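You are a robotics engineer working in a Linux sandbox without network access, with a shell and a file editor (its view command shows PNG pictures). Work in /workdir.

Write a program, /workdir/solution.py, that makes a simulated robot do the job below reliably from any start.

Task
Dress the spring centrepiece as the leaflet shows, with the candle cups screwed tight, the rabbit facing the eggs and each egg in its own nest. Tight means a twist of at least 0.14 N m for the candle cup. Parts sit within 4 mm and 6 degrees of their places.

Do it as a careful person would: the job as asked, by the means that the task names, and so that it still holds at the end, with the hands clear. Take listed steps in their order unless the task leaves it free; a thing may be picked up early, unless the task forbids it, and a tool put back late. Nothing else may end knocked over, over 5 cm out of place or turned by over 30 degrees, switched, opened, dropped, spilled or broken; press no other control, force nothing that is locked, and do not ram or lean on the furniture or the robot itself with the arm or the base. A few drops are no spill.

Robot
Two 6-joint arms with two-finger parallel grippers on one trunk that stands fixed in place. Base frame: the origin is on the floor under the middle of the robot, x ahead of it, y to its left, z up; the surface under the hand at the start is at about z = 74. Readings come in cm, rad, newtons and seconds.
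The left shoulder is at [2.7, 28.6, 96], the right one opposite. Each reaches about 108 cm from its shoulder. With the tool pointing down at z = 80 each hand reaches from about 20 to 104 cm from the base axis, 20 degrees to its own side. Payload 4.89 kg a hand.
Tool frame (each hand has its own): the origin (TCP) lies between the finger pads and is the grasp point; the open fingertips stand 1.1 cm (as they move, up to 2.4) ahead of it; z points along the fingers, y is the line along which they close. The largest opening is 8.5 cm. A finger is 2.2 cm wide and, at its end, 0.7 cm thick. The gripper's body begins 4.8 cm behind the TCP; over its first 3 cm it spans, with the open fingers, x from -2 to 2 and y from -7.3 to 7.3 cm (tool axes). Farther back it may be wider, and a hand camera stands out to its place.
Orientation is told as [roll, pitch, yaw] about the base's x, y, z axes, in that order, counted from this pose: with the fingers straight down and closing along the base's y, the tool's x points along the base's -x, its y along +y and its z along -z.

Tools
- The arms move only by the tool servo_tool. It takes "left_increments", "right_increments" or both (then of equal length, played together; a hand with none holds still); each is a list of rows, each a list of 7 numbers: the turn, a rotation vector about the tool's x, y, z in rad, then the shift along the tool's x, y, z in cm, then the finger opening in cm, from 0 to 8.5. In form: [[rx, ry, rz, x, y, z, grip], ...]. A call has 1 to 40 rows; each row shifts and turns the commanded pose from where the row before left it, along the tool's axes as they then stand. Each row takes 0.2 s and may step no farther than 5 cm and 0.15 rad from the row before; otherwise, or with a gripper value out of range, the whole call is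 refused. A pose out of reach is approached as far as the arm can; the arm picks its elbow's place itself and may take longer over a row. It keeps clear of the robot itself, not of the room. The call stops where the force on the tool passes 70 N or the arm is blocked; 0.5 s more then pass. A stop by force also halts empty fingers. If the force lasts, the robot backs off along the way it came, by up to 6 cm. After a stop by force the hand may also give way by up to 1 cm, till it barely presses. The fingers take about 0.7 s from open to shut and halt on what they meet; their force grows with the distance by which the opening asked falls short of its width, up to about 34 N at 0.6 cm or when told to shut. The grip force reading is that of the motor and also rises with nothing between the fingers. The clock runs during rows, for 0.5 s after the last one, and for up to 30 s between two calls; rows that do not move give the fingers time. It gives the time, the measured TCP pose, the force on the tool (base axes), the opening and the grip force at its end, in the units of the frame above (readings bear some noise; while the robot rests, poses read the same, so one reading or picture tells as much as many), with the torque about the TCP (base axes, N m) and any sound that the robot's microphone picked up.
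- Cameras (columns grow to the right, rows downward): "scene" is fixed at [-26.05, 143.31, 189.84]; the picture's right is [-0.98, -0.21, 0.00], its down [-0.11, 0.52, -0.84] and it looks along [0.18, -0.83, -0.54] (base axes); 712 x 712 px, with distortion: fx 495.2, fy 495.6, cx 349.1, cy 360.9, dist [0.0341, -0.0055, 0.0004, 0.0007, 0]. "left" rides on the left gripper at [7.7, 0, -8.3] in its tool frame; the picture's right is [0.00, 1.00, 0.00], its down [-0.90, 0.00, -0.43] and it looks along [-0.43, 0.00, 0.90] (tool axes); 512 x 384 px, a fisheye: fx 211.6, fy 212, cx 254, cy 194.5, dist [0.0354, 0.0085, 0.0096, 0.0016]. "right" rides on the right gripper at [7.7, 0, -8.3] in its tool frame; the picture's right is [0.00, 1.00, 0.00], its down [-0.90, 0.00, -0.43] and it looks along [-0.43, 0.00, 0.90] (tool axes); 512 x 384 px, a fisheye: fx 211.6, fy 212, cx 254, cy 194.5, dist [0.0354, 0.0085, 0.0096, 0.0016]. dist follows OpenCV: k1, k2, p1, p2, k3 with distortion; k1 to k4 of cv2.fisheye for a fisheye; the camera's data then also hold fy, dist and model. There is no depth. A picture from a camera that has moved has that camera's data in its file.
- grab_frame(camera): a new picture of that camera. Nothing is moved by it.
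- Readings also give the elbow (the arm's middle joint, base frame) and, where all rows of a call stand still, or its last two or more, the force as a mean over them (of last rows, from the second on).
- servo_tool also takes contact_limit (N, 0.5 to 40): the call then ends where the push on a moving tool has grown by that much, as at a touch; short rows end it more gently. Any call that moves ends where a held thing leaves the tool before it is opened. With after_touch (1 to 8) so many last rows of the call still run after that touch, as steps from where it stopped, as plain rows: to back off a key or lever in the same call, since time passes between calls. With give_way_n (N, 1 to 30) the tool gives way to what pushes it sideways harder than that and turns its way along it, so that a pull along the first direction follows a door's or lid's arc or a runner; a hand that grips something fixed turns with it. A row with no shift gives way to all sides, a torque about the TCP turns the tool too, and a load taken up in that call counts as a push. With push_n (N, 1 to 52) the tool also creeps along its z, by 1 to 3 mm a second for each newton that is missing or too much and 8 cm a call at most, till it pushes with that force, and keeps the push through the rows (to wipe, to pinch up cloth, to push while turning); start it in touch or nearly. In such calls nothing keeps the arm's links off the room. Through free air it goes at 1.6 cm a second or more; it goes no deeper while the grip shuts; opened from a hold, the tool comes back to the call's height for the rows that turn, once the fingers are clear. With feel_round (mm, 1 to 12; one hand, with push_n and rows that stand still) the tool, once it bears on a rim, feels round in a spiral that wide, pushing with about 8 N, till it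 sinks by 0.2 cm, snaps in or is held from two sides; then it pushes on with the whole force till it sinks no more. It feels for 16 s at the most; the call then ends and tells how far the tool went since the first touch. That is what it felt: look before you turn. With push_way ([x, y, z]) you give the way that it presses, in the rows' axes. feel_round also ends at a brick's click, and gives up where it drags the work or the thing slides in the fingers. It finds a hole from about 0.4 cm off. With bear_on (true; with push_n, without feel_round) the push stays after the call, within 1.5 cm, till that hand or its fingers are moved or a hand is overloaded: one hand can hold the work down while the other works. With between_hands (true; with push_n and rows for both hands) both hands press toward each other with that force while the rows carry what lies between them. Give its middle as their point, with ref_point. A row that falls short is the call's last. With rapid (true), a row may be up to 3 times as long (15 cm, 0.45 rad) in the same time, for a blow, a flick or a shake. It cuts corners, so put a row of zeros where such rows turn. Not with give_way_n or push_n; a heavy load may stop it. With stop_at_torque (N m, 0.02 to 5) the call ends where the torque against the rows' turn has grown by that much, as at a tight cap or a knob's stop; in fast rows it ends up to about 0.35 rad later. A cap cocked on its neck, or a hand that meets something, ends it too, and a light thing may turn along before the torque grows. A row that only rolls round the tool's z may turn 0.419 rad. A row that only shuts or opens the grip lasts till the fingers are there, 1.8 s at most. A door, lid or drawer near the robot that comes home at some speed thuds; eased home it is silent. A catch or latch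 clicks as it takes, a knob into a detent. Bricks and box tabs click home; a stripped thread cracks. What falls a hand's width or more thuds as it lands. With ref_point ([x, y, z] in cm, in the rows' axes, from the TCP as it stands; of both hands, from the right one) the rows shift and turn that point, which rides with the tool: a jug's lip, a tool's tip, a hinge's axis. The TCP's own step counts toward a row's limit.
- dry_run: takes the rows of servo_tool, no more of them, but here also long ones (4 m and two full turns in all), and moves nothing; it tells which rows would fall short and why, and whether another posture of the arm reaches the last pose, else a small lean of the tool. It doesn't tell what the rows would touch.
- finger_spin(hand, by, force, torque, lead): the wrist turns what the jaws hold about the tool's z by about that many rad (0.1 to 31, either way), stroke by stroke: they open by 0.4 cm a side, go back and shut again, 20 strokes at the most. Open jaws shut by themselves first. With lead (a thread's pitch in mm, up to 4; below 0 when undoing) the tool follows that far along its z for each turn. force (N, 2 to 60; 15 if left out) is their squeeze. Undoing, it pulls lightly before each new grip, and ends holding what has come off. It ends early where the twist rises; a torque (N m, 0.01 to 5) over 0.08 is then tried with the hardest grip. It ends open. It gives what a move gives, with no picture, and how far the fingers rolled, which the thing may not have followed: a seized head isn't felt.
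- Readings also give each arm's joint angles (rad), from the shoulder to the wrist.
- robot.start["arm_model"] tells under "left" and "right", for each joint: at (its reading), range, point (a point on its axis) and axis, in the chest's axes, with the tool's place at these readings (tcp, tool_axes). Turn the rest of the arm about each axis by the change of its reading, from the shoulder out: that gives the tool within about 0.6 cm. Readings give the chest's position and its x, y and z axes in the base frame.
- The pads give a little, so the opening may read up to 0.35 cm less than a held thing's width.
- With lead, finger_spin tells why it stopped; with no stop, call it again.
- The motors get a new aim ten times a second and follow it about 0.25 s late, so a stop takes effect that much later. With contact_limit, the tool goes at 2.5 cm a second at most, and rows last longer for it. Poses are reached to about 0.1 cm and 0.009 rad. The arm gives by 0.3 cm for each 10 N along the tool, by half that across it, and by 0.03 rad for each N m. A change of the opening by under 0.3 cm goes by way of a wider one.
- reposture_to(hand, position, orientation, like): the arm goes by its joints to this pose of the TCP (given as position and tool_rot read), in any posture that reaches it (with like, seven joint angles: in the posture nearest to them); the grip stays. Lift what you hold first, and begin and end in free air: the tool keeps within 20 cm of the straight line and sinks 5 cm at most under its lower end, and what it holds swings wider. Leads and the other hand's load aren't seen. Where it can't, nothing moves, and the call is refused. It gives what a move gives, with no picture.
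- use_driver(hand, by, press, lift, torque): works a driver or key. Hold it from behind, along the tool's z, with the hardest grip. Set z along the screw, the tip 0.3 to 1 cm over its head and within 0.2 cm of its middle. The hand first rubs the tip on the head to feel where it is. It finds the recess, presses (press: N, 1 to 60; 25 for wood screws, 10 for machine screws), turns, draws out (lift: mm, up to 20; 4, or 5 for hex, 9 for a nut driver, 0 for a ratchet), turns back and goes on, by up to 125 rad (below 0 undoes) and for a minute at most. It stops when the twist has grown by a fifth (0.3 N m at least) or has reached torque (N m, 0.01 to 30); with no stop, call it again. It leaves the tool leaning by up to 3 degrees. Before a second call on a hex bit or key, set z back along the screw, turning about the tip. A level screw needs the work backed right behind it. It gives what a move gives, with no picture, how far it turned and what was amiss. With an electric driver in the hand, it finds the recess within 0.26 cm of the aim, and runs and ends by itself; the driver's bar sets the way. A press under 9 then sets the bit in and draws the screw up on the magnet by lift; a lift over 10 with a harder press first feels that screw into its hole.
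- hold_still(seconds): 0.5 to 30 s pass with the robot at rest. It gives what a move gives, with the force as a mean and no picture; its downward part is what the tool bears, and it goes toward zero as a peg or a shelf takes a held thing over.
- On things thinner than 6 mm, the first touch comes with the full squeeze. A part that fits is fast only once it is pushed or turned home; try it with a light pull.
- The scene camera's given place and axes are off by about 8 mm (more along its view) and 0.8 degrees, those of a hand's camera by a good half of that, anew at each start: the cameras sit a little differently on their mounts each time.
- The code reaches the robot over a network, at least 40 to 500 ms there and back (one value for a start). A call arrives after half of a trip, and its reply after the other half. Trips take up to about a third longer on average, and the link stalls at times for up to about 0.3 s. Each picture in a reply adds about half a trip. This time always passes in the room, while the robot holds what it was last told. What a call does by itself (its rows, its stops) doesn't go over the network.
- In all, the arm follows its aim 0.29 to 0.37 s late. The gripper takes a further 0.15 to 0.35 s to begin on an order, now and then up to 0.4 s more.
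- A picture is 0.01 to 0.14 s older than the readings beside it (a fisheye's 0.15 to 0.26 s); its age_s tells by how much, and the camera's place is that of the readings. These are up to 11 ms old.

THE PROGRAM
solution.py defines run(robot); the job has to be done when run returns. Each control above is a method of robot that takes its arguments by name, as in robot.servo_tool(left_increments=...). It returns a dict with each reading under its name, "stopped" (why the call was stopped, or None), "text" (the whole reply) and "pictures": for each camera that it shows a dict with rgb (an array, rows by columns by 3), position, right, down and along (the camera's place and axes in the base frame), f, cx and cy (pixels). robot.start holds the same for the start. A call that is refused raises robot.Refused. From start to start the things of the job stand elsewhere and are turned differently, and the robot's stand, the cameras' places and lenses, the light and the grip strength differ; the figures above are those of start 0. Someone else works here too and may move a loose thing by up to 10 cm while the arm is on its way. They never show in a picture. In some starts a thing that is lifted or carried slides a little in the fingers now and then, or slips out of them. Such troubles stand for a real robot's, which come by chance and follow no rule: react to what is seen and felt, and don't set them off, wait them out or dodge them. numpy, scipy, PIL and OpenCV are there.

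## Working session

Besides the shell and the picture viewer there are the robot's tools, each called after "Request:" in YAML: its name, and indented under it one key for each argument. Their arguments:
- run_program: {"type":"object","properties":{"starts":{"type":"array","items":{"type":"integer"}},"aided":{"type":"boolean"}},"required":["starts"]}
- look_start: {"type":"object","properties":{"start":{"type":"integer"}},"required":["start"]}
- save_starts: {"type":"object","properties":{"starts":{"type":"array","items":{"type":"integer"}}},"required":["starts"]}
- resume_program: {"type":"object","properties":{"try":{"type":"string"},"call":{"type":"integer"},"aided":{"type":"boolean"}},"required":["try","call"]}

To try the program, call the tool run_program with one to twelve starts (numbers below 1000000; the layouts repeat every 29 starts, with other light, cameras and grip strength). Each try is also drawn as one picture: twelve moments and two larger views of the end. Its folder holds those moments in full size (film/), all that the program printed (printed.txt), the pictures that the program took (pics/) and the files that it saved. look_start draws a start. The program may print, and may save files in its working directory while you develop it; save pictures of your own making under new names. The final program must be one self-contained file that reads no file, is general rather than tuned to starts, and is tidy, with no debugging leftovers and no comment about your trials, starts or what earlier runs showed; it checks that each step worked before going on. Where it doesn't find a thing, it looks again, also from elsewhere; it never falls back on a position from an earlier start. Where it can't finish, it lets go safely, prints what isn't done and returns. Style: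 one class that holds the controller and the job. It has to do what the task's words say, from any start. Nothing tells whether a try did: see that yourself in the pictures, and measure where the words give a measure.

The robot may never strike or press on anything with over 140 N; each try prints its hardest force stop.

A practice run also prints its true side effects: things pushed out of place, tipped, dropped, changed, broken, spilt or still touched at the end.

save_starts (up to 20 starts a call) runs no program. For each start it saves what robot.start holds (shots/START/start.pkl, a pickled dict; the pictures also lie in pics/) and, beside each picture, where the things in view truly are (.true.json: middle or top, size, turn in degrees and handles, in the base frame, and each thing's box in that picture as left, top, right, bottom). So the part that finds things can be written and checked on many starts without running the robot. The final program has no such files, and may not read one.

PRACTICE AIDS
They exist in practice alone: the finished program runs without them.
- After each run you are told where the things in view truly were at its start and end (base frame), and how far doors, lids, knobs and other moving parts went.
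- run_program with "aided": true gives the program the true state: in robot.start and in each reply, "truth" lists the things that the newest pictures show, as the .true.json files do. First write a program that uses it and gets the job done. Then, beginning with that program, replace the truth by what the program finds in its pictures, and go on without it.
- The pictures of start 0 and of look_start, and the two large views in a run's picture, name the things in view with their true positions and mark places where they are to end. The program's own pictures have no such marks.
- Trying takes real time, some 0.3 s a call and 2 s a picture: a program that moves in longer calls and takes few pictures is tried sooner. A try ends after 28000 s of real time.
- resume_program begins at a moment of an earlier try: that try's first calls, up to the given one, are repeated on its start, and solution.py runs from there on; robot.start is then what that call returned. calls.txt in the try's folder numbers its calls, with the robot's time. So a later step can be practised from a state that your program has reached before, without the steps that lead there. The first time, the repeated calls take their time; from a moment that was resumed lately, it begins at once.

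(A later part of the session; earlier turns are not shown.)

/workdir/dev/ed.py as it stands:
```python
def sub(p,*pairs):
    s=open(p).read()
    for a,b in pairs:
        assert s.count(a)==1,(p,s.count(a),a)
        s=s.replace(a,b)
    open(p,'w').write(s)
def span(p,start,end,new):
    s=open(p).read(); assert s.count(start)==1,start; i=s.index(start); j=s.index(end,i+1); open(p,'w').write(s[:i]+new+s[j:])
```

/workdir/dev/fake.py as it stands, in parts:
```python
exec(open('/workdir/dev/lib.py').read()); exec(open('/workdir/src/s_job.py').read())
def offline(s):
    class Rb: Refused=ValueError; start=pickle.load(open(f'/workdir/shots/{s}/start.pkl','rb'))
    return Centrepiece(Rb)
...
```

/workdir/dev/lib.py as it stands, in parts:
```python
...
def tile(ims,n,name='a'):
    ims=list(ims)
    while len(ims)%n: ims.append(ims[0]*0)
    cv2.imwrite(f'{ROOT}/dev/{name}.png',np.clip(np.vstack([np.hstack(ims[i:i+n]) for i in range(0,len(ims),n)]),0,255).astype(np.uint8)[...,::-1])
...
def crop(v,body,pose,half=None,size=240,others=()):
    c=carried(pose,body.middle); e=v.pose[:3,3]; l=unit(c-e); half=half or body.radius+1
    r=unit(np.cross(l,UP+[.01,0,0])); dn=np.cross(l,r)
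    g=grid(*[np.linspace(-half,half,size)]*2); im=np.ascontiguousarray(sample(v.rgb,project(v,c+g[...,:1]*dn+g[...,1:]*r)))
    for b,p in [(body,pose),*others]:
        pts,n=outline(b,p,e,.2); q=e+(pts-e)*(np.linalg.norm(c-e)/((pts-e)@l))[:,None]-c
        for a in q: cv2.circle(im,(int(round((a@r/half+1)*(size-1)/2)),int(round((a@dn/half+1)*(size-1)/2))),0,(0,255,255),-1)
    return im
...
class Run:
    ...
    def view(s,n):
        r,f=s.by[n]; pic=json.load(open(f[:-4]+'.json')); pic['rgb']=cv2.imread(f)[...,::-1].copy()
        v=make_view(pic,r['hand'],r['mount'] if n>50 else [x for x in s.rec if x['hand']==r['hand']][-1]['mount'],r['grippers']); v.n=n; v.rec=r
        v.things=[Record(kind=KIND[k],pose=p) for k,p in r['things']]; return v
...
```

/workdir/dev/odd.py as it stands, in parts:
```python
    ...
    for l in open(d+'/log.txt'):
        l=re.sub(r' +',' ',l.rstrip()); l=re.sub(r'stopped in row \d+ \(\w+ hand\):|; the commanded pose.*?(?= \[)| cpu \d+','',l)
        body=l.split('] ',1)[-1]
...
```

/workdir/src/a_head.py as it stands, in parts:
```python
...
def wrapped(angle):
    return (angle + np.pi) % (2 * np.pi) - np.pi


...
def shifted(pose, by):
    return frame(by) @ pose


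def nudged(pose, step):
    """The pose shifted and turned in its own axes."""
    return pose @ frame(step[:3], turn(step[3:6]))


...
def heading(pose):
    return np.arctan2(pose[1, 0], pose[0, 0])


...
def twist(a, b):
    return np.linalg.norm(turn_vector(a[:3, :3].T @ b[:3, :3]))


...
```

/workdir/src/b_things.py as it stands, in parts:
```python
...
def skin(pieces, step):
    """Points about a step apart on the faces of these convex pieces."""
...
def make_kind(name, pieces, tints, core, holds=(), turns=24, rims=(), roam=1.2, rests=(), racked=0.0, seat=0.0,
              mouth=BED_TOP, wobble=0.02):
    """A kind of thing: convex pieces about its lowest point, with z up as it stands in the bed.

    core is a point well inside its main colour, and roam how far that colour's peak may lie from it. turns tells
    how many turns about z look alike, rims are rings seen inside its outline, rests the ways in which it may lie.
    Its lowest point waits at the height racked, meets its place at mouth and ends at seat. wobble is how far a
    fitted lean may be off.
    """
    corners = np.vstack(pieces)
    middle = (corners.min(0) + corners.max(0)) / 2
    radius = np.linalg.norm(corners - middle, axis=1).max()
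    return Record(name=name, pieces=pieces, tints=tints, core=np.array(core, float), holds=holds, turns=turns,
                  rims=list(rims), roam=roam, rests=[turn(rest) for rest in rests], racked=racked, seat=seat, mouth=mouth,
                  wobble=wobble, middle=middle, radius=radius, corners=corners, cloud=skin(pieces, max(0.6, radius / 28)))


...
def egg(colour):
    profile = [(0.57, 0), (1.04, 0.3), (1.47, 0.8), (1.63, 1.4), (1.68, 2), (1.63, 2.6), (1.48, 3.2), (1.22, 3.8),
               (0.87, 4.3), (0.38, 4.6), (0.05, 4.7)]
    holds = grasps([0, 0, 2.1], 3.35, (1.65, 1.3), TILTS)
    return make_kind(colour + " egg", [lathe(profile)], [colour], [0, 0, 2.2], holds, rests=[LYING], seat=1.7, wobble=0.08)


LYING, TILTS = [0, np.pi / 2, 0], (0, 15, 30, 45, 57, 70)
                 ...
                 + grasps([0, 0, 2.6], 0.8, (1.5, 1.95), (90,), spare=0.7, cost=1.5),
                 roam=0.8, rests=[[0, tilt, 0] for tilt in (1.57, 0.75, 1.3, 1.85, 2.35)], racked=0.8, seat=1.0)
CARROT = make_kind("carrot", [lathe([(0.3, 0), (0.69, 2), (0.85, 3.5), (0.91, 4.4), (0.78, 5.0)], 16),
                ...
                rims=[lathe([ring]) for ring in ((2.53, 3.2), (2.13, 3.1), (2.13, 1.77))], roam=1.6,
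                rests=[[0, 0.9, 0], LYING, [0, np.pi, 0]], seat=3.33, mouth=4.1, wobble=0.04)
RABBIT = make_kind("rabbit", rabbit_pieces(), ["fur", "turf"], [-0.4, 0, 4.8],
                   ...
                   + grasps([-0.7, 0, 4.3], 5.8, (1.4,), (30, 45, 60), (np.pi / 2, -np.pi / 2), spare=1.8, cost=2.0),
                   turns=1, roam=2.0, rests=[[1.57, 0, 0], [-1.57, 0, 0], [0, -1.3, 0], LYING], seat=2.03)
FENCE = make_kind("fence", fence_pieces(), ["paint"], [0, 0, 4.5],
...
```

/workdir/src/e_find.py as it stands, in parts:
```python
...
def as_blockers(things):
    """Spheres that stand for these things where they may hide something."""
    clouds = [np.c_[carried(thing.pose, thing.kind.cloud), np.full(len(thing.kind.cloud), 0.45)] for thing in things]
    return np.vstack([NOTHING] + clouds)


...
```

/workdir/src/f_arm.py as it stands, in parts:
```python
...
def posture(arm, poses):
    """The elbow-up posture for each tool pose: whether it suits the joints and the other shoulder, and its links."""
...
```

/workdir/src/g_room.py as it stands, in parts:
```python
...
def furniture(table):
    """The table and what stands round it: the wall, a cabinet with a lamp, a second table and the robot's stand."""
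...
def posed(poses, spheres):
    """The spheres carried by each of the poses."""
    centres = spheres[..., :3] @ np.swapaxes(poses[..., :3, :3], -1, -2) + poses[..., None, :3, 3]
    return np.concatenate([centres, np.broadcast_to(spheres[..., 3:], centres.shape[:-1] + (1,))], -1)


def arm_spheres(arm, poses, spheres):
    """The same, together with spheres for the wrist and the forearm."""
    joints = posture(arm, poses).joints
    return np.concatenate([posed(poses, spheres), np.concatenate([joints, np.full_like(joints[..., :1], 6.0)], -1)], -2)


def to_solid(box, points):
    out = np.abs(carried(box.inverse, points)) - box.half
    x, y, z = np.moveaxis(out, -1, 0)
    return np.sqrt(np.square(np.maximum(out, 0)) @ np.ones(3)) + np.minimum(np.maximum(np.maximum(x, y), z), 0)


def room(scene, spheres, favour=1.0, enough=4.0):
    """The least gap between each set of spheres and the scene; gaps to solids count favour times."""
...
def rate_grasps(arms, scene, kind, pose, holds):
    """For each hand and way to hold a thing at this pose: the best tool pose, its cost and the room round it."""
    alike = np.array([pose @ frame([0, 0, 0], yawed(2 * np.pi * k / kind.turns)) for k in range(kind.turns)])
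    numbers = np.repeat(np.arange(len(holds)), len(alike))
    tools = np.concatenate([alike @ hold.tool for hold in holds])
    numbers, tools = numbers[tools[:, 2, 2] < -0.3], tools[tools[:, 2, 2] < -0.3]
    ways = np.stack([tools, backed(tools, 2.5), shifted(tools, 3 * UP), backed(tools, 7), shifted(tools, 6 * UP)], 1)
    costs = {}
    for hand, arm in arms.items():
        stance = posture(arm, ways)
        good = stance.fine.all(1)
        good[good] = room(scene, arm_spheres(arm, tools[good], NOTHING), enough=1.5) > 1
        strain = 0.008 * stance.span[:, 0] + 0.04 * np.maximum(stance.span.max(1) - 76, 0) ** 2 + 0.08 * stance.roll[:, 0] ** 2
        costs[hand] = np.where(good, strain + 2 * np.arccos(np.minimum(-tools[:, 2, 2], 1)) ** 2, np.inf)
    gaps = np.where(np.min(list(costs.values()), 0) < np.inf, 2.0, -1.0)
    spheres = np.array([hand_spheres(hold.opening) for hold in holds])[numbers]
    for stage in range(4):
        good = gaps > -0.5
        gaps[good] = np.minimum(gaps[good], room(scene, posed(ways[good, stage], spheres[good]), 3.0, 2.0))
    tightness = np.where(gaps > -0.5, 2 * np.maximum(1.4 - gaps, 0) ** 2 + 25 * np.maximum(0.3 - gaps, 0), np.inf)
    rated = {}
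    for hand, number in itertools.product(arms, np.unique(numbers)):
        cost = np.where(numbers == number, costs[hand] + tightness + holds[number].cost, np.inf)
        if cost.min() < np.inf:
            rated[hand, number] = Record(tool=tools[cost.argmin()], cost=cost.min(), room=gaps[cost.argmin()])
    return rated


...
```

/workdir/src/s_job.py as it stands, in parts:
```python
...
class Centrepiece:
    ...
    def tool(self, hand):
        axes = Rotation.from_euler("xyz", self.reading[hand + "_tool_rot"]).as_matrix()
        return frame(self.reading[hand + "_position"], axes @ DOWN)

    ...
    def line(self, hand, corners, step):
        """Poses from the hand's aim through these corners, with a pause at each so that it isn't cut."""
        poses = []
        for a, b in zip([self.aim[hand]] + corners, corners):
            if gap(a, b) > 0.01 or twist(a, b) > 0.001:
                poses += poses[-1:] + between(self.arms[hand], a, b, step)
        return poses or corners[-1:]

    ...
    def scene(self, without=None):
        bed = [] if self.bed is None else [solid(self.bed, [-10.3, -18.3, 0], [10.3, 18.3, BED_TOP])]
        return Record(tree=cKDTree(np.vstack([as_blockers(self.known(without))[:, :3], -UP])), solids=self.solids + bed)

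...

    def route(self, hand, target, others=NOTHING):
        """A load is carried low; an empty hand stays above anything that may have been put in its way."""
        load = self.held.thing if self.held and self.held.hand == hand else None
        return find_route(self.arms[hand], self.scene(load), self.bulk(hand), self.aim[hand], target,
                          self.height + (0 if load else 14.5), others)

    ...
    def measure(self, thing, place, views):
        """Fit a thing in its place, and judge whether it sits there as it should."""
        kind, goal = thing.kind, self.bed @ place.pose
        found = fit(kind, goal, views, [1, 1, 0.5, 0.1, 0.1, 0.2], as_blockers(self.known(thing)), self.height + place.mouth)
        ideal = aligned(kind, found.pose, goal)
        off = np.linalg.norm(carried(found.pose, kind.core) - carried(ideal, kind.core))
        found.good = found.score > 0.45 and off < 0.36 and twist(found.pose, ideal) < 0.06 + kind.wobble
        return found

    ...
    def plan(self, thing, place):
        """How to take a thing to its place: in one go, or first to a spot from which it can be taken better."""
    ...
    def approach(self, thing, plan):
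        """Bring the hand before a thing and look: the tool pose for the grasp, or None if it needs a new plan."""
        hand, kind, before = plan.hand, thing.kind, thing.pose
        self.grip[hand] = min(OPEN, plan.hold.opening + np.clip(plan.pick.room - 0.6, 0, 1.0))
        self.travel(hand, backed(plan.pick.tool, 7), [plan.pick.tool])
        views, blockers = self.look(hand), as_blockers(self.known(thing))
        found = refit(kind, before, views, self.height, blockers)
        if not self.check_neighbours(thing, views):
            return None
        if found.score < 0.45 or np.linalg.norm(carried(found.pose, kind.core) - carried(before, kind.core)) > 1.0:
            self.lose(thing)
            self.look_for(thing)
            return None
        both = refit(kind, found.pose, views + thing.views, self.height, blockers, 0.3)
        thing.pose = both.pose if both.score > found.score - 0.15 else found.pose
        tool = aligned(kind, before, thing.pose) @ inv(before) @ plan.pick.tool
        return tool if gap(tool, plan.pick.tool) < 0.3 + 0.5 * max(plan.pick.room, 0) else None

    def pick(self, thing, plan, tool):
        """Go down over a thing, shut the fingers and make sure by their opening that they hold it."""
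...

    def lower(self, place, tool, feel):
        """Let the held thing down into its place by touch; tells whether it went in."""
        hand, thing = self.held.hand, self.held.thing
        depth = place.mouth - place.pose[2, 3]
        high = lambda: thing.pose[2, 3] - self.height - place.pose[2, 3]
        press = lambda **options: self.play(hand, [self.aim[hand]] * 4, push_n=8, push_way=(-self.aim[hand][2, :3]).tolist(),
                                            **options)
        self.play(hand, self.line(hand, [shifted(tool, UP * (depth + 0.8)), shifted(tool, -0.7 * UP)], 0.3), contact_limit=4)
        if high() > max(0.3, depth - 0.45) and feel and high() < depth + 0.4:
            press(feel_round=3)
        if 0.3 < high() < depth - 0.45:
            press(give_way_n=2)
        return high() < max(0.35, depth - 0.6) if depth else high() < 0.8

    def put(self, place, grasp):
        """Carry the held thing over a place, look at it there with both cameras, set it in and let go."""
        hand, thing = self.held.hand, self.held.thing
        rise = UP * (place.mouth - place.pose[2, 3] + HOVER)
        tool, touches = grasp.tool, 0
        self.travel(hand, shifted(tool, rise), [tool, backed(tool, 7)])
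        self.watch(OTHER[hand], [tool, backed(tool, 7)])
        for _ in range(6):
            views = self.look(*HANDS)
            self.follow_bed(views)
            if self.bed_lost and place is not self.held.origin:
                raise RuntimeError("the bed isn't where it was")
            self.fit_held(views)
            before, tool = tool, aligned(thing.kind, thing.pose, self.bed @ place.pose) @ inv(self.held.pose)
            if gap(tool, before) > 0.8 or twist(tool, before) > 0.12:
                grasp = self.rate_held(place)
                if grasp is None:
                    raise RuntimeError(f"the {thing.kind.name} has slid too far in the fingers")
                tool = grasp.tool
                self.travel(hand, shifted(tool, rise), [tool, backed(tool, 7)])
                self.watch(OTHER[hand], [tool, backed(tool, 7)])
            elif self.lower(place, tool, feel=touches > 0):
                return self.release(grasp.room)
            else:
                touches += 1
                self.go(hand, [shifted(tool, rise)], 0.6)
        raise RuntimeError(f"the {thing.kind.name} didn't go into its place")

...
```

```bash
cd /workdir; grep -l "forearm on" runs/01*/log.txt; cat > dev/t_v.py <<'E'
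exec(open('/workdir/dev/fake.py').read())
R=Run('017_start14'); ims=[]
for n in (320,321,380,379,440,441,477,478):
    if n not in R.by: print(n,[m for m in R.by if abs(m-n)<4]); continue
    v=R.view(n); T=v.rec['grippers']['right'][0]; t=min([t for t in v.things if t.kind is BALL],key=lambda t:gap(t.pose,T))
    ims.append(crop(v,BALL,t.pose,8,380)); print(n,v.hand,T[:3,3],T[:3,2],(inv(v.rec['bed'])@t.pose)[:3,3],v.rec['bed'][:3,3],np.degrees(heading(v.rec['bed'])))
tile(ims,4)
E
python dev/t_v.py; sed -n '/^\[466 .*PLAN/,/^\[486/p' runs/017_start14/log.txt | sed 's/  */ /g' | cut -c1-150
```

```text
runs/016_start0/log.txt
runs/017_start17/log.txt
320 left [ 69.88 -31.85  86.06] [ 0.63 -0.4  -0.67] [  3.4  -14.98   5.42] [ 68.22 -17.11  73.94] -3.8538042503085657
321 right [ 69.88 -31.85  86.06] [ 0.63 -0.4  -0.67] [  3.4  -14.98   5.42] [ 68.22 -17.11  73.94] -3.8538042503085657
380 right [ 69.72 -32.94  85.9 ] [ 0.64  0.51 -0.57] [  3.43 -14.99   5.45] [ 68.23 -17.12  73.94] -3.8763124478366286
379 left [ 69.72 -32.94  85.9 ] [ 0.64  0.51 -0.57] [  3.43 -14.99   5.45] [ 68.23 -17.12  73.94] -3.8763124478366286
440 left [ 69.8  -31.32  86.3 ] [ 0.48 -0.57 -0.66] [  3.51 -14.92   5.47] [ 68.25 -17.14  73.94] -3.9665720600049474
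441 right [ 69.8  -31.32  86.3 ] [ 0.48 -0.57 -0.66] [  3.51 -14.92   5.47] [ 68.25 -17.14  73.94] -3.9665720600049474
477 left [ 69.71 -33.1   86.01] [ 0.62  0.54 -0.57] [  3.43 -14.95   5.4 ] [ 68.25 -17.14  73.94] -3.9665720600049474
478 right [ 69.71 -33.1   86.01] [ 0.62  0.54 -0.57] [  3.43 -14.95   5.4 ] [ 68.25 -17.14  73.94] -3.9665720600049474
[466 1161] PLAN boxwood ball [ 67.97 -59.43 75.62] lean 89 right [ 3.49 -14.9 1. ] cost 6.2 tilt 34 55 room 2.0 1.1 cpu 159
[469 1166] near 0.52 [-0.09 0.22 0.2 ] [0.2 0.3 0.7] 
[472 1175] width 3.42 3.42
[478 1187] held 0.73/1.1 [ 0.02 0.05 -0.11] [0. 0. 0.] bed [-0.01 0.01] 
[480 1194] servo_tool right {'push_n': 8, 'give_way_n': 2} None [-0.2, 0.2, 6.5] 3.42 [ 69.74 -33.08 82.21] 
[480 1194] lower True [0.02 0.03 0.49] [-0.2, 0.2, 6.5]
[485 1199] inspect boxwood ball True 0.73/1.6 [-0.01 0.04 0.01] [ 0.4 -0.7 0. ]
[485 1199] PLAN boxwood ball [ 47.71 -53.92 75.46] lean 88 left [-6.6 14.9 1. ] cost 6.2 tilt 23 70 room 1.6 1.4 cpu 163
[489 1208] near 0.76 [0.03 0.01 0.08] [-0. -0. -0.4] 
[492 1216] width 3.84 3.84
[497 1232] held 0.68/1.2 [ 0.1 -0.04 0.06] [ 1.9 1. -0. ] bed [ 0.01 -0. ] 
[498 1237] lower FAILED [-0.04 -0.02 1.71] [0.4, 0.3, 0.2]
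[502 1240] held 0.65/1.2 [-0.01 -0.01 -0.05] [ 0. 0. -0.] bed [ 0.01 -0. ] 
[503 1246] lower True [0.03 0.11 0.09] [-0.3, 0.9, 0.7]
[508 1250] inspect boxwood ball True 0.58/1.6 [0.02 0.01 0.09] [-0.1 1.1 0. ]
[508 1250] PLAN boxwood ball [ 55.16 -46.93 75.29] lean 86 right [ -6.6 -14.9 1. ] cost 3.8 tilt 16 70 room 1.8 1.9 cpu 168
[511 1256] near 0.74 [-0.09 0.06 0.02] [-1.4 -1.4 0. ] 
[514 1264] width 3.47 3.47
[519 1278] held 0.66/1.0 [ 0.06 -0.08 0.06] [-1.8 1. -0. ] bed [-0.02 0.05] 
[520 1282] lower FAILED [-0.07 0.02 1.8 ] [-0.1, 0.4, -0.6]
[524 1285] held 0.68/1.0 [-0.01 0.01 0.02] [0. 0. 0.] bed [-0.01 0. ] 
[526 1309] servo_tool right {'push_n': 8, 'feel_round': 3} None [3.3, 0.6, 8.8] 3.47 [ 60.45 -32.75 80.97] 
[526 1309] lower True [-0. -0.13 0.01] [3.3, 0.6, 8.8]
[531 1314] inspect boxwood ball True 0.69/1.6 [-0.01 -0.05 0.13] [-0. -0.1 0. ]
[531 1314] PLAN green egg [ 52.27 -35.46 73.94] lean 0 right [-6.6 -9.39 1.7 ] cost 1.1 tilt 0 0 room 2.0 1.0 cpu 172
[535 1325] near 0.90 [-0. 0. -0.] [-0. 0. 0.] 
[538 1333] width 3.32 3.32
[544 1346] held 0.58/1.1 [-0.02 0.03 -0.1 ] [-0. 0. 0.] bed [-0.01 -0.03] 
[545 1353] lower True [-0.02 -0.07 -0.11] [0.4, -0.2, -0.9]
[550 1357] inspect green egg True 0.81/1.6 [-0.03 -0.13 0.08] [-0.6 -0.2 -0. ]
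[550 1357] PLAN yellow egg [ 79.42 -55.75 73.94] lean 0 right [-6.6 -3.12 1.7 ] cost 1.0 tilt 0 0 room 2.0 1.2 cpu 176
[553 1364] near 0.96 [0.01 0.01 0. ] [-0. 0. -0.] 
[556 1372] width 3.39 3.39
[562 1384] held 0.75/0.8 [-0.08 -0.01 0.08] [ 0. -0. 0.] bed [0. 0.] 
[563 1389] lower True [ 0.13 -0.02 0.03] [-0.8, -0.9, 0.2]
[568 1394] inspect yellow egg True 0.83/1.6 [0.09 0.02 0.18] [ 0.1 0.5 -0. ]
[568 1394] PLAN blue egg [ 48.06 -27.4 73.94] lean 0 right [-6.6 3.12 1.7 ] cost 0.8 tilt 0 0 room 2.0 1.2 cpu 179
[571 1399] near 0.94 [-0.02 0. -0. ] [-0. 0. -0.] 
[574 1407] width 3.41 3.41
[580 1417] held 0.84/1.0 [ 0.03 -0. -0.05] [-0. 0. 0.] bed [0. 0.] 
[581 1423] lower True [ 0.02 0.01 -0.05] [0.5, 0.1, 0.3]
[586 1427] inspect blue egg True 0.87/1.4 [-0.08 -0.08 0.16] [-1.6 1.4 0. ]
[586 1427] PLAN pink egg [ 45.29 -33.86 73.94] lean 0 right [-6.6 9.39 1.7 ] cost 1.1 tilt 0 0 room 2.0 1.0 cpu 181
[589 1433] near 0.91 [-0.04 0. -0. ] [0. 0. 0.] 
[592 1441] width 3.35 3.35
[598 1452] held 0.73/1.1 [-0.03 0.01 -0.01] [-0. 0. 0.] bed [0. 0.] 
[599 1457] lower True [-0.04 -0.11 -0.03] [1.0, 0.8, 0.9]
[604 1461] inspect pink egg True 0.70/1.5 [-0.05 -0.07 0.03] [-0.3 -2.6 0. ]
[604 1461] PLAN short candle [83.53 11.4 73.94] lean 0 right [ 2.4 -7.8 4.67] cost 2.1 tilt 15 15 room 2.0 0.8 cpu 184
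[608 1470] near 0.84 [ 0.07 -0. -0. ] [ 0. -0. -0.] 
[611 1478] width 3.99 3.99
[616 1491] held 0.82/0.7 [0.11 0.04 0.12] [-0. 0. 0.] bed [0. 0.] 
[617 1496] lower True [-0.01 0.03 0.29] [-0.3, -0.3, 0.7]
[622 1501] inspect short candle True 0.75/1.3 [-0.05 -0. 0. ] [-0.1 -0.5 -0. ]
[622 1501] PLAN tall candle [78.31 28.32 73.94] lean 0 left [2.4 7.8 4.67] cost 1.1 tilt 0 0 room 2.0 2.0 cpu 188
[625 1508] near 0.82 [-0.01 0.03 -0. ] [ 0. -0. 0.] 
[628 1517] width 3.95 3.95
[633 1527] held 0.87/1.0 [ 0.03 -0.04 0.13] [0. 0. 0.] bed [0. 0.] 
[634 1533] lower True [-0.06 0.01 0.25] [0.9, -0.6, 0.3]
[639 1537] inspect tall candle True 0.92/1.4 [-0.09 -0. -0.01] [0.1 0.2 0. ]
[639 1537] REVIEW
[661 1570] inspect carrot True 0.64/3.4 [-0.03 0. -0.04] [-1.1 -0.9 -0. ]
[661 1570] inspect carrot True 0.59/3.4 [-0.01 0.02 0.14] [-1.4 2. 0. ]
[661 1570] inspect carrot True 0.64/3.4 [ 0.02 -0.05 -0. ] [ 0.8 -1.3 0. ]
[661 1570] inspect carrot True 0.61/3.4 [-0.09 0.05 0.09] [-2.3 -1.1 0. ]
[661 1570] inspect boxwood ball True 0.72/3.1 [-0.05 -0.03 0.1 ] [ 1.6 -0.4 0. ]
[661 1570] inspect boxwood ball True 0.71/2.7 [0.28 0.08 0.11] [-0.4 1.2 0. ]
[661 1570] inspect boxwood ball True 0.69/3.7 [0.03 0. 0.1 ] [ 0.7 0.3 -0. ]
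[661 1570] inspect boxwood ball True 0.67/3.7 [0.08 0.04 0.08] [0.7 0.2 0. ]
[661 1570] inspect green egg True 0.78/3.5 [-0.01 -0.14 0.05] [ 0.5 0.6 -0. ]
[661 1570] inspect yellow egg True 0.76/3.5 [ 0.18 -0. 0.12] [-0.6 0.9 -0. ]
[661 1570] inspect blue egg True 0.84/3.5 [-0.03 -0.04 0.2 ] [0.2 1. 0. ]
[661 1570] inspect pink egg True 0.71/3.4 [-0.03 -0.13 0.22] [ 1.6 2.8 -0. ]
[661 1570] inspect fence True 0.79/1.9 [-0.03 0.06 0.08] [0.4 0.1 0.6]
[661 1570] inspect fence True 0.83/2.8 [-0.03 -0.08 0.07] [-0.2 0.4 -0.2]
[661 1570] inspect fence True 0.75/2.4 [0.07 0.02 0.08] [-0.4 -0.3 -0.1]
[661 1570] inspect rabbit True 0.71/2.9 [-0.06 0.06 0.04] [-0.2 -0.2 1.2]
[661 1570] inspect tall candle True 0.82/2.9 [-0.13 -0.03 0.14] [-0.4 -0.5 0. ]
[661 1570] inspect short candle True 0.92/2.7 [-0.08 -0.05 0.02] [-0.2 -0.2 0. ]
```

View /workdir/dev/a.png

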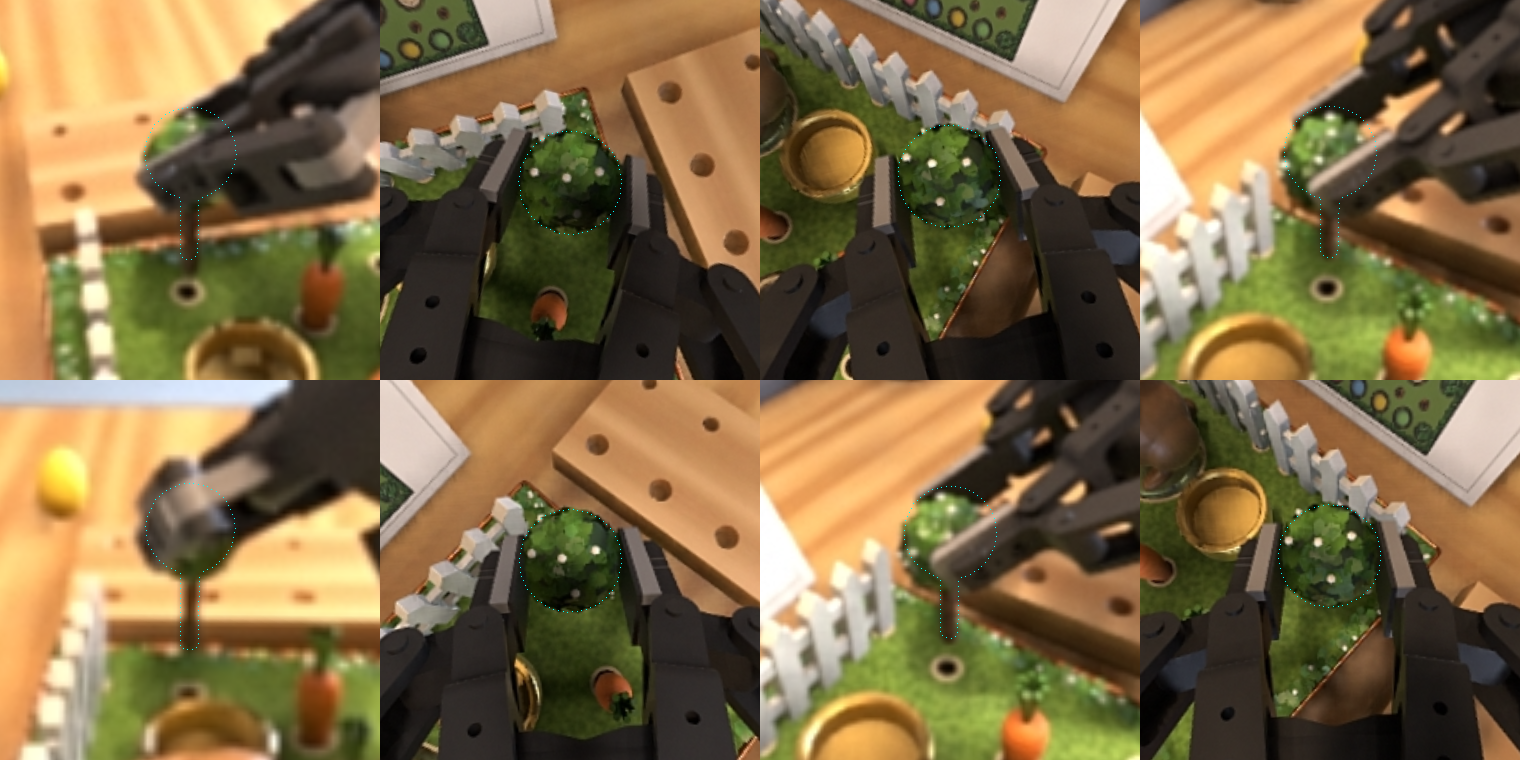

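```bash
cd /workdir; grep -B6 -A8 "forearm on" runs/016_start0/log.txt | sed 's/  */ /g; s/stopped in row//; s/; the commanded.*measured one//' | cut -c1-170;  cat > dev/t_v.py <<'E'
exec(open('/workdir/dev/fake.py').read())
import re
for f in sorted(glob.glob('/workdir/runs/01[67]_start*/log.txt')):
    name=f.split('/')[-2]; R=Run(name); c=offline(0); L=open(f).read()
    for m in re.finditer(r'\[(\d+) \d+\] +held .*\n(?:.*servo_tool.*\n)*.*lower (\w+)',L):
        r=R.by[int(m.group(1))][0]
        if r['held']!='boxwood ball': continue
        h=min(HANDS,key=lambda h:r['grippers'][h][1]); T=shifted(r['grippers'][h][0],[0,0,-4.4])
        j=posture(c.arms[h],T).joints; g=np.min([to_solid(b,j) for b in furniture(r['table'])[:1]],0)
        if g.min()<11: print(name,m.group(1),m.group(2),'forearm' in m.group(0),g[:4],j[2])
E
python dev/t_v.py
```

```text
[319 915] PLAN boxwood ball [ 82.98 -43.56 77.09] lean 103 right [-6.6 14.9 1. ] cost 6.2 tilt 36 70 room 1.1 2.0 cpu 126
[322 926] near 0.75 [-0.02 -0.02 -0.07] [ 0.8 -1.1 0.4] 
[325 934] width 3.75 3.75
[331 950] held 0.61/1.2 [-0.13 -0.07 -0.04] [-0.2 1.1 0. ] bed [0. 0.] 
[332 955] lower FAILED [-0.08 -0.17 1.64] [0.4, 1.3, 1.0]
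[336 958] held 0.67/1.2 [-0.05 -0.02 0.01] [-0. 0. 0.] bed [0. 0.] 
[338 967] servo_tool right {'push_n': 8, 'feel_round': 3}  4 (right hand): the arm was blocked (forearm on something outside) [4.6, -1.1, -0.5] 3.75 [67.98 3.13 82.48] 
[339 969] servo_tool right {'push_n': 8, 'give_way_n': 2} None [1.3, -0.5, 0.7] 3.75 [68.01 3.13 81.75] 
[339 969] lower True [-0.39 -0.05 0.41] [1.3, -0.5, 0.7]
[344 973] inspect boxwood ball True 0.59/1.6 [-0.16 -0.3 0.07] [ 2.5 -0.5 0. ]
[344 973] PLAN boxwood ball [ 99.79 -44. 75.56] lean 88 right [ -6.6 -14.9 1. ] cost 5.9 tilt 23 70 room 1.8 2.0 cpu 131
[347 984] near 0.84 [ 0. -0.03 0.02] [2.1 0. 1.8] 
[350 993] width 3.85 3.85
[355 1006] held 0.66/1.5 [-0.02 -0. -0.01] [-0. -0. -0.] bed [0. 0.] 
[356 1011] lower FAILED [ 0.01 -0.1 1.56] [-0.6, 1.2, 0.3]
016_start0 331 FAILED False [17.   12.18  6.81 14.42] [ 50.02 -12.    80.14]
016_start0 336 True True [16.82 11.86  6.46 14.08] [ 50.23 -11.85  79.86]
016_start0 355 FAILED False [15.22  8.42 10.91 17.16] [ 44.2  -51.99  80.46]
016_start0 360 True False [15.84  9.09 11.55 17.9 ] [ 43.9  -52.06  81.13]
017_start17 353 FAILED False [15.79 10.24  6.98 14.56] [ 39.59 -11.05  80.99]
017_start17 358 FAILED True [15.45  9.74  6.45 14.03] [ 39.82 -10.6   80.45]
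017_start17 363 FAILED True [14.7   8.91  5.38 12.97] [ 40.04 -10.26  79.38]
017_start17 368 FAILED True [14.76  9.01  5.49 13.08] [ 40.   -10.27  79.5 ]
017_start17 373 FAILED True [14.71  8.96  5.4  12.99] [ 40.02 -10.16  79.41]
017_start17 378 FAILED True [14.74  9.07  5.45 13.05] [ 39.9  -10.33  79.46]
```

```bash
cd /workdir; for f in runs/016_start{0,2,6,8}/log.txt runs/017_start{13,14,18,19,20}/log.txt; do echo "$f " | cut -c6-16; awk '/PLAN/{r=($0~/rabbit/)} r||/inspect rabbit/' $f | sed 's/  */ /g; s/^\[[0-9 ]*\]//; s/bed \[.*//; s/cpu.*//; s/inspect rabbit//; s/\[[^]]*\] \[/[/' | grep -v -E "servo|width" | cut -c1-100 | tr '\n' ';'; echo; done
```

```text
016_start0/
 PLAN rabbit [67.52 38.05 74.02] lean 0 left [2.18 0. 2.03] cost 1.5 tilt 15 15 room 2.0 2.0 ; near 0.75 [-0. -0. 0.5] ; held 0.63/1.2 [ 0. 0. -0.] ; lower FAILED [0.4, -0.8, -0.9]; held 0.60/1.2 [0. 0. 0.] ; lower True [-0.3, -0.5, 0.5];  True 0.61/1.5 [-0. -0.2 -0.9];  True 0.66/3.0 [ 0. -0.6 -0.5];
016_start2/
 PLAN rabbit [45.7 11.49 73.99] lean 0 left [2.18 0. 2.03] cost 1.0 tilt 0 0 room 2.0 2.0 ; near 0.73 [-0. 0. -0.2] ; held 0.62/1.1 [-1. 1.9 0.2] ; lower True [0.2, 0.7, -1.6];  True 0.64/1.5 [-0.6 1.2 -1.7];  True 0.72/3.0 [-0.3 0.1 -0.8];  True 0.72/2.9 [-0.3 0.1 -0.5];  True 0.72/2.9 [-0.2 0.1 -0.9];
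016_start6/
 PLAN rabbit [65.78 28.14 74.04] lean 0 left [2.18 0. 2.03] cost 1.3 tilt 15 15 room 2.0 2.0 ; near 0.81 [-0. -0. -0.3] ; held 0.61/1.3 [-0. 2.1 -0.4] ; lower True [1.5, -0.3, 0.8];  True 0.65/1.4 [-0.3 0.1 -3.6];  True 0.70/3.0 [-0.1 -0.6 -4. ];
016_start8/
 PLAN rabbit [52.78 46.79 74.01] lean 0 left [2.18 0. 2.03] cost 0.8 tilt 0 0 room 2.0 2.0 ; near 0.83 [-0. -0. -0.8] ; held 0.71/1.1 [-0.5 0.6 1.7] ; lower FAILED [0.3, -0.6, 0.0]; held 0.70/1.1 [0. 0. 0.] ; lower True [0.1, 1.1, 1.2];  True 0.59/1.4 [ 0.2 1.9 -0.3];  True 0.70/2.9 [-0. -0.4 -2. ];
017_start13
 PLAN rabbit [73.42 39.1 74.02] lean 0 left [2.18 0. 2.03] cost 1.7 tilt 0 0 room 2.0 2.0 ; near 0.76 [-0. 0. -2.7] ; held 0.63/1.1 [-1.5 1.7 -0.6] ; lower FAILED [-0.3, -0.2, -1.0]; held 0.65/1.1 [ 0. -0. 0.] ; lower True [-5.7, -5.7, 6.6];  True 0.62/1.5 [-1.8 0.2 2.4];  True 0.71/3.0 [-0.6 0.1 2.5];
017_start14
 PLAN rabbit [49.56 28.99 73.94] lean 0 left [2.18 0. 2.03] cost 1.2 tilt 0 0 room 2.0 2.0 ; near 0.84 [-0. 0. 0.3] ; held 0.65/1.2 [-1.1 1.2 -0.9] ; lower FAILED [-0.5, 1.0, -1.9]; held 0.67/1.2 [-0.2 -0.1 -1.8] ; lower True [0.9, 0.5, -0.1];  True 0.61/1.5 [-0.8 -0.4 1.5];  True 0.71/2.9 [-0.2 -0.2 1.2];
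017_start18
 PLAN rabbit [51.46 35.44 74.04] lean 0 left [2.18 0. 2.03] cost 0.8 tilt 0 0 room 2.0 2.0 ; near 0.81 [-0. -0. 0.3] ; held 0.66/1.0 [-1.2 1.4 -1.7] ; lower FAILED [-0.7, -0.2, -1.0]; held 0.64/1.0 [ 0. 0. -0.] ; lower True [-1.4, -1.5, 5.7];  True 0.57/1.5 [0.3 1. 1.3];  True 0.68/2.9 [-0.3 -0.1 1.8];
017_start19
 PLAN rabbit [82.2 30.29 73.98] lean 0 left [2.18 0. 2.03] cost 1.8 tilt 15 15 room 2.0 2.0 ; near 0.71 [0. 0. 0.2] ; held 0.64/1.4 [-0.6 1. 1.4] ; lower True [0.5, 0.1, -0.3];  True 0.63/1.5 [-0.1 -0.5 -1.7];  True 0.68/2.9 [-0.4 -0.1 -2.1];
017_start20
 PLAN rabbit [69.3 37.54 73.99] lean 0 left [2.18 0. 2.03] cost 1.1 tilt 0 0 room 2.0 2.0 ; near 0.78 [-0. 0. 0.7] ; held 0.59/1.1 [ 0. -0. -0.] ; lower FAILED [0.7, 0.8, -1.7]; held 0.66/1.1 [-0.9 1.1 -0.4] ; lower True [-1.9, 2.1, 7.3];  True 0.59/1.4 [-0.4 0.7 3. ];  True 0.70/2.9 [-0.3 0. 3.4];
```

```bash
cd /workdir; cat > dev/t_v.py <<'E'
exec(open('/workdir/dev/fake.py').read())
import re
for f in sorted(glob.glob('/workdir/runs/01[67]_start*/log.txt')):
    name=f.split('/')[-2]; R=Run(name); L=open(f).read()
    ns=[r['n'] for r in R.rec if r['held']=='rabbit'][-2:]; vs=[R.view(n) for n in ns]
    t=[t for t in vs[0].things if t.kind is RABBIT][0]; bl=as_blockers([o for o in vs[0].things if o is not t])
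    h=min(HANDS,key=lambda h:vs[0].grippers[h][1]); tool=vs[0].grippers[h][0]
    out=[]
    for a in (-.12,-.06,0,.06,.12):
        p=nudged(t.pose,[0,0,0,0,0,a])
        F=fit(RABBIT,p,vs,[.6,.3,.6,.15,.15,.15],bl,axes=tool[:3,:3]); m=F.merit; y0=np.degrees(wrapped(heading(F.pose)-heading(t.pose)))
        for k in range(3): F=fit(RABBIT,F.pose,vs,[.6,.3,.6,.15,.15,.15],bl,axes=tool[:3,:3],reach=.3)
        out.append('%5.1f>%5.1f(%2.0f)'%(y0,np.degrees(wrapped(heading(F.pose)-heading(t.pose))),F.merit))
    last=re.findall(r'held [\d.]+/[\d.]+ \[.*?\] \[(.*?)\]',L[L.rindex('PLAN rabbit'):].split('inspect')[0])[-1].split()[-1]
    fin=re.findall(r'inspect rabbit.*\[(.*?)\]',L)[-1].split()[-1]
    print(name[4:],*out,'| used',last,'true %.1f'%(float(last)+float(fin)))
E
python dev/t_v.py
```

```text
start0  -0.4>  0.4(37)   0.1>  0.4(36)   0.5>  0.3(37)   0.9>  0.4(37)   2.0>  0.5(37) | used 0. true -0.5
start12  -4.4> -4.6(34)  -3.7> -3.7(32)  -2.4> -3.5(33)  -1.5> -3.3(33)   0.6> -2.9(33) | used -2.4 true -1.1
start2  -3.6> -2.9(34)  -1.5>  0.4(33)   0.2>  0.1(32)   0.7>  0.0(32)   1.0> -0.2(32) | used 0.2 true -0.7
start5  -2.4> -1.3(32)  -1.7> -1.3(32)  -1.2> -1.2(32)  -0.3> -1.3(32)   0.6> -1.2(32) | used -1.2 true -2.3
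start6  -1.8> -0.9(40)  -1.3> -1.1(39)  -0.4> -0.1(37)   0.1> -0.5(38)   1.3> -0.2(37) | used -0.4 true -4.4
start7  -4.3> -1.5(35)  -2.4> -0.8(37)   0.2>  0.5(35)   1.5>  1.0(35)   2.5>  1.1(34) | used 0.2 true 0.3
start8  -0.6>  1.1(46)  -0.2>  1.0(46)   0.4>  1.1(45)   1.2>  1.0(45)   1.6>  1.2(43) | used 0. true -2.0
start9  -4.4>  0.9(40)  -0.5>  1.9(41)   0.8>  3.0(41)   2.3>  3.2(42)   4.5>  3.9(42) | used 0.9 true 0.4
start13  -3.8> -3.1(37)  -3.0> -3.0(38)  -1.0> -1.1(37)   1.2> -0.4(38)   3.4>  2.1(36) | used 0. true 2.5
start14  -2.2> -1.9(41)  -1.9> -1.9(42)  -1.8> -1.8(42)  -0.8> -1.8(42)  -0.5> -1.8(41) | used -1.8 true -0.6
start15  -1.4> -1.0(37)  -0.9> -1.0(38)  -0.2> -0.3(35)   0.1> -0.2(36)   0.7> -0.3(36) | used -0.2 true -1.6
start16  -3.2> -2.4(30)  -2.7> -2.4(30)  -1.9> -2.4(30)  -1.2> -2.4(30)   3.1> -2.3(30) | used -1.9 true -2.6
start17  -3.1> -0.3(39)  -0.9>  0.9(38)  -0.5> -0.2(39)   1.1>  0.2(37)   2.5>  0.0(38) | used -0.5 true -0.5
start18  -2.5> -0.4(35)  -1.2> -0.4(35)  -0.7> -0.3(34)  -0.0> -0.3(34)   0.6> -0.4(35) | used -0. true 1.8
start19  -1.0>  1.1(45)   0.4>  1.4(45)   1.3>  1.6(45)   1.7>  1.5(45)   2.8>  1.8(47) | used 1.4 true -0.7
start20  -3.2> -0.5(38)  -1.4> -0.4(37)  -0.4> -0.4(37)   0.2> -0.3(37)   0.5> -0.4(38) | used -0.4 true 3.0
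```

```bash
cd /workdir; python - <<'E'
exec(open('dev/ed.py').read())
sub('src/b_things.py',
('''              mouth=BED_TOP, wobble=0.02):''','''              mouth=BED_TOP, wobble=0.02, play=(0.34, 0.08)):'''),
('''    fitted lean may be off.
''','''    fitted lean may be off, and play how far it may seem shifted and turned when it sits in its place.
'''),
('''                  wobble=wobble, middle=middle, radius=radius, corners=corners, cloud=skin(pieces, max(0.6, radius / 28)))''',
'''                  wobble=wobble, play=np.array(play), middle=middle, radius=radius, corners=corners,
                  cloud=skin(pieces, max(0.6, radius / 28)))'''),
('''rests=[LYING], seat=1.7, wobble=0.08)''','''rests=[LYING], seat=1.7,
                     wobble=0.08, play=(0.45, 0.12))'''),
('''for tilt in (1.57, 0.75, 1.3, 1.85, 2.35)], racked=0.8, seat=1.0)''','''for tilt in (1.57, 0.75, 1.3, 1.85, 2.35)], racked=0.8, seat=1.0,
                 play=(0.45, 0.09))'''),
('''seat=3.33, mouth=4.1, wobble=0.04)''','''seat=3.33, mouth=4.1, wobble=0.04, play=(0.4, 0.12))'''),
('''[0, -1.3, 0], LYING], seat=2.03)''','''[0, -1.3, 0], LYING], seat=2.03,
                   play=(0.34, 0.055))'''))
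sub('src/g_room.py',
('''    joints = posture(arm, poses).joints
    return np.concatenate([posed(poses, spheres), np.concatenate([joints, np.full_like(joints[..., :1], 6.0)], -1)], -2)
''','''    joints = posture(arm, poses).joints
    radii = np.broadcast_to([[6], [6.5], [7.8], [6.5], [6], [6], [6], [6]], joints[..., :1].shape)
    return np.concatenate([posed(poses, spheres), np.concatenate([joints, radii], -1)], -2)
'''),
('''        good = stance.fine.all(1)
        good[good] = room(scene, arm_spheres(arm, tools[good], NOTHING), enough=1.5) > 1
        strain = 0.008 * stance.span[:, 0] + 0.04 * np.maximum(stance.span.max(1) - 76, 0) ** 2 + 0.08 * stance.roll[:, 0] ** 2
        costs[hand] = np.where(good, strain + 2 * np.arccos(np.minimum(-tools[:, 2, 2], 1)) ** 2, np.inf)
''','''        good, gaps = stance.fine.all(1), np.zeros(len(tools))
        gaps[good] = room(scene, arm_spheres(arm, tools[good], NOTHING))
        strain = 0.008 * stance.span[:, 0] + 0.04 * np.maximum(stance.span.max(1) - 76, 0) ** 2 + 0.08 * stance.roll[:, 0] ** 2
        tilt = np.arccos(np.minimum(-tools[:, 2, 2], 1))
        costs[hand] = np.where(gaps > 0.8, strain + 2 * tilt ** 2 + 0.4 * (4 - gaps) ** 2, np.inf)
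'''))
sub('src/s_job.py',
('''        found.good = found.score > 0.45 and off < 0.36 and twist(found.pose, ideal) < 0.06 + kind.wobble
''','''        limits = kind.play * (1.3 if thing.place else 1.0)
        found.good = found.score > 0.45 and (limits > [off, twist(found.pose, ideal)]).all()
'''),
('''    def route(self, hand, target, others=NOTHING):''','''    def arm_is_clear(self, hand, tool, thing):
        return room(self.scene(thing), arm_spheres(self.arms[hand], tool[None], NOTHING))[0] > 0.5

    def route(self, hand, target, others=NOTHING):'''),
('''        return tool if gap(tool, plan.pick.tool) < 0.3 + 0.5 * max(plan.pick.room, 0) else None
''','''        close = gap(tool, plan.pick.tool) < 0.3 + 0.5 * max(plan.pick.room, 0)
        return tool if close and self.arm_is_clear(hand, tool, thing) else None
'''),
('''            if gap(tool, before) > 0.8 or twist(tool, before) > 0.12:''','''            if gap(tool, before) > 0.8 or twist(tool, before) > 0.12 or not self.arm_is_clear(hand, tool, thing):'''),
('''    def lower(self, place, tool, feel):
        """Let the held thing down into its place by touch; tells whether it went in."""''','''    def lower(self, place, tool, touches):
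        """Let the held thing down into its place, feeling round wider after each earlier touch; tells if it went in."""'''),
('''        self.play(hand, self.line(hand, [shifted(tool, UP * (depth + 0.8)), shifted(tool, -0.7 * UP)], 0.3), contact_limit=4)
        if high() > max(0.3, depth - 0.45) and feel and high() < depth + 0.4:
            press(feel_round=3)
''','''        way = self.line(hand, [shifted(tool, UP * (depth + 0.8)), shifted(tool, -0.7 * UP)], 0.3)
        if "blocked" in (self.play(hand, way, contact_limit=4) or ""):
            raise RuntimeError(f"the {hand} arm was blocked")
        if touches and max(0.3, depth - 0.45) < high() < depth + 0.9:
            press(feel_round=2.5 + 0.5 * touches)
'''),
('''            elif self.lower(place, tool, feel=touches > 0):''','''            elif self.lower(place, tool, touches):'''))
E
grep -B3 -A12 "slipped\|left the tool" runs/017_start16/log.txt | sed 's/  */ /g; s/stopped in row//; s/; the commanded.*measured one//' | cut -c1-170 | head -24; cat dev/t_lie.py; grep -h "held 0" runs/01[567]_start*/log.txt | awk '{gsub(/[\[\]]/," "); if ($7<-0.45) print $4,$5,$6,$7,$8,$9,$10}' | tr '\n' ';'
```

```text
[422 1073] near 0.86 [ 0. 0.03 -0. ] [-0. -0. -0.] 
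[425 1082] width 3.95 3.95
[426 1088] lose tall candle [65.04 13.87 86.64]
[426 1088] servo_tool left {}  25 (left hand): the held thing left the tool [0.2, -0.2, 0.1] 0.02 [65.01 13.82 94.64] 
[426 1088] TROUBLE fill RuntimeError('the tall candle slipped out of the fingers')
[436 1108] SEARCH tall candle [65.02 13.84 91.89] (array([66.79, 26.77, 78.54]), 90)
[436 1108] PLAN tall candle [66.66 21.52 78.55] lean 90 left [2.4 7.8 4.67] cost 6.3 tilt 45 45 room 1.9 2.0 cpu 147
[440 1123] near 0.77 [-0.04 0. -0.11] [-1.4 0. 0.5] 
[443 1131] width 3.95 3.95
[448 1143] held 0.87/1.4 [-0.03 0.03 -0.04] [-2. -3.5 0. ] bed [-0. 0.] 
[449 1148] lower True [0.04 0.05 0.12] [-0.3, -0.4, 0.2]
[454 1153] inspect tall candle True 0.90/1.5 [-0.07 0.08 0.12] [0.2 0.5 0. ]
[454 1153] REVIEW
[476 1185] inspect carrot True 0.66/3.5 [-0.06 0. 0.01] [-1. -2.5 0. ]
[476 1185] inspect carrot True 0.69/3.4 [-0.03 -0.08 0.04] [ 0.2 -1. 0. ]
[476 1185] inspect carrot True 0.65/3.4 [-0.09 0.04 0.04] [ 3. -0.9 -0. ]
[476 1185] inspect carrot True 0.71/3.4 [-0.03 -0.01 -0.06] [-2.4 -1.8 0. ]
exec(open('/workdir/dev/fake.py').read())
rng=np.random.default_rng(0); tl=lambda T:np.degrees(np.arccos(min(1,-T[2,2])))
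want=sys.argv[1:]
for n,pi in ((93,1),(190,5),(226,7),(279,10),(402,15),(455,18),(488,19)):
    c=at_record('015_start3',n); t=c.held.thing; c.held=None; K=t.kind
    if want and K.name.split()[-1] not in want: continue
    for p in c.places[:pi]: p.done=True
    for ri,rest in enumerate(K.rests[:3]):
        res=[]
        for k in range(6):
            while True:
                onbed=k>=4
                xy=carried(c.bed,[rng.uniform(-8,8),rng.uniform(-15,15),0])[:2] if onbed else c.bed[:2,3]+[rng.uniform(-25,8),rng.uniform(-40,40)]
                axes=yawed(rng.uniform(0,6.28))@rest; P=frame([*xy,c.height+onbed*BED_TOP-(K.corners@axes[2]).min()],axes)
                cl=carried(P,K.cloud)+[0,0,.3]
                if cl[:,0].min()>c.table[0][0]+1 and room(c.scene(t),np.c_[cl,0*cl[:,0]][None])[0]>.15: break
            t.pose=P; t0=time.time()
            try: p=c.plan(t,c.places[pi]); res.append('%s%.0f(%.0f/%.0f)'%('R' if p.place is not c.places[pi] else '',p.cost,tl(p.pick.tool),tl(p.put.tool)))
            except LookupError: res.append('NONE')
        print(K.name,ri,res,'%.1fs'%(time.time()-t0),flush=True)
0.84/1.0 -0. -0.04 -1.53 1.5 -4.8 0.;0.83/1.2 0.02 -0.02 -0.71 0. 0. -0.;0.81/1.2 -0. -0.01 -0.74 -0. 0. 0.;0.82/1.3 -0.01 0.23 -0.49 -3.3 -0.9 -0.;0.81/1.2 0.02 -0.05 -0.68 0. -0. 0.;
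```

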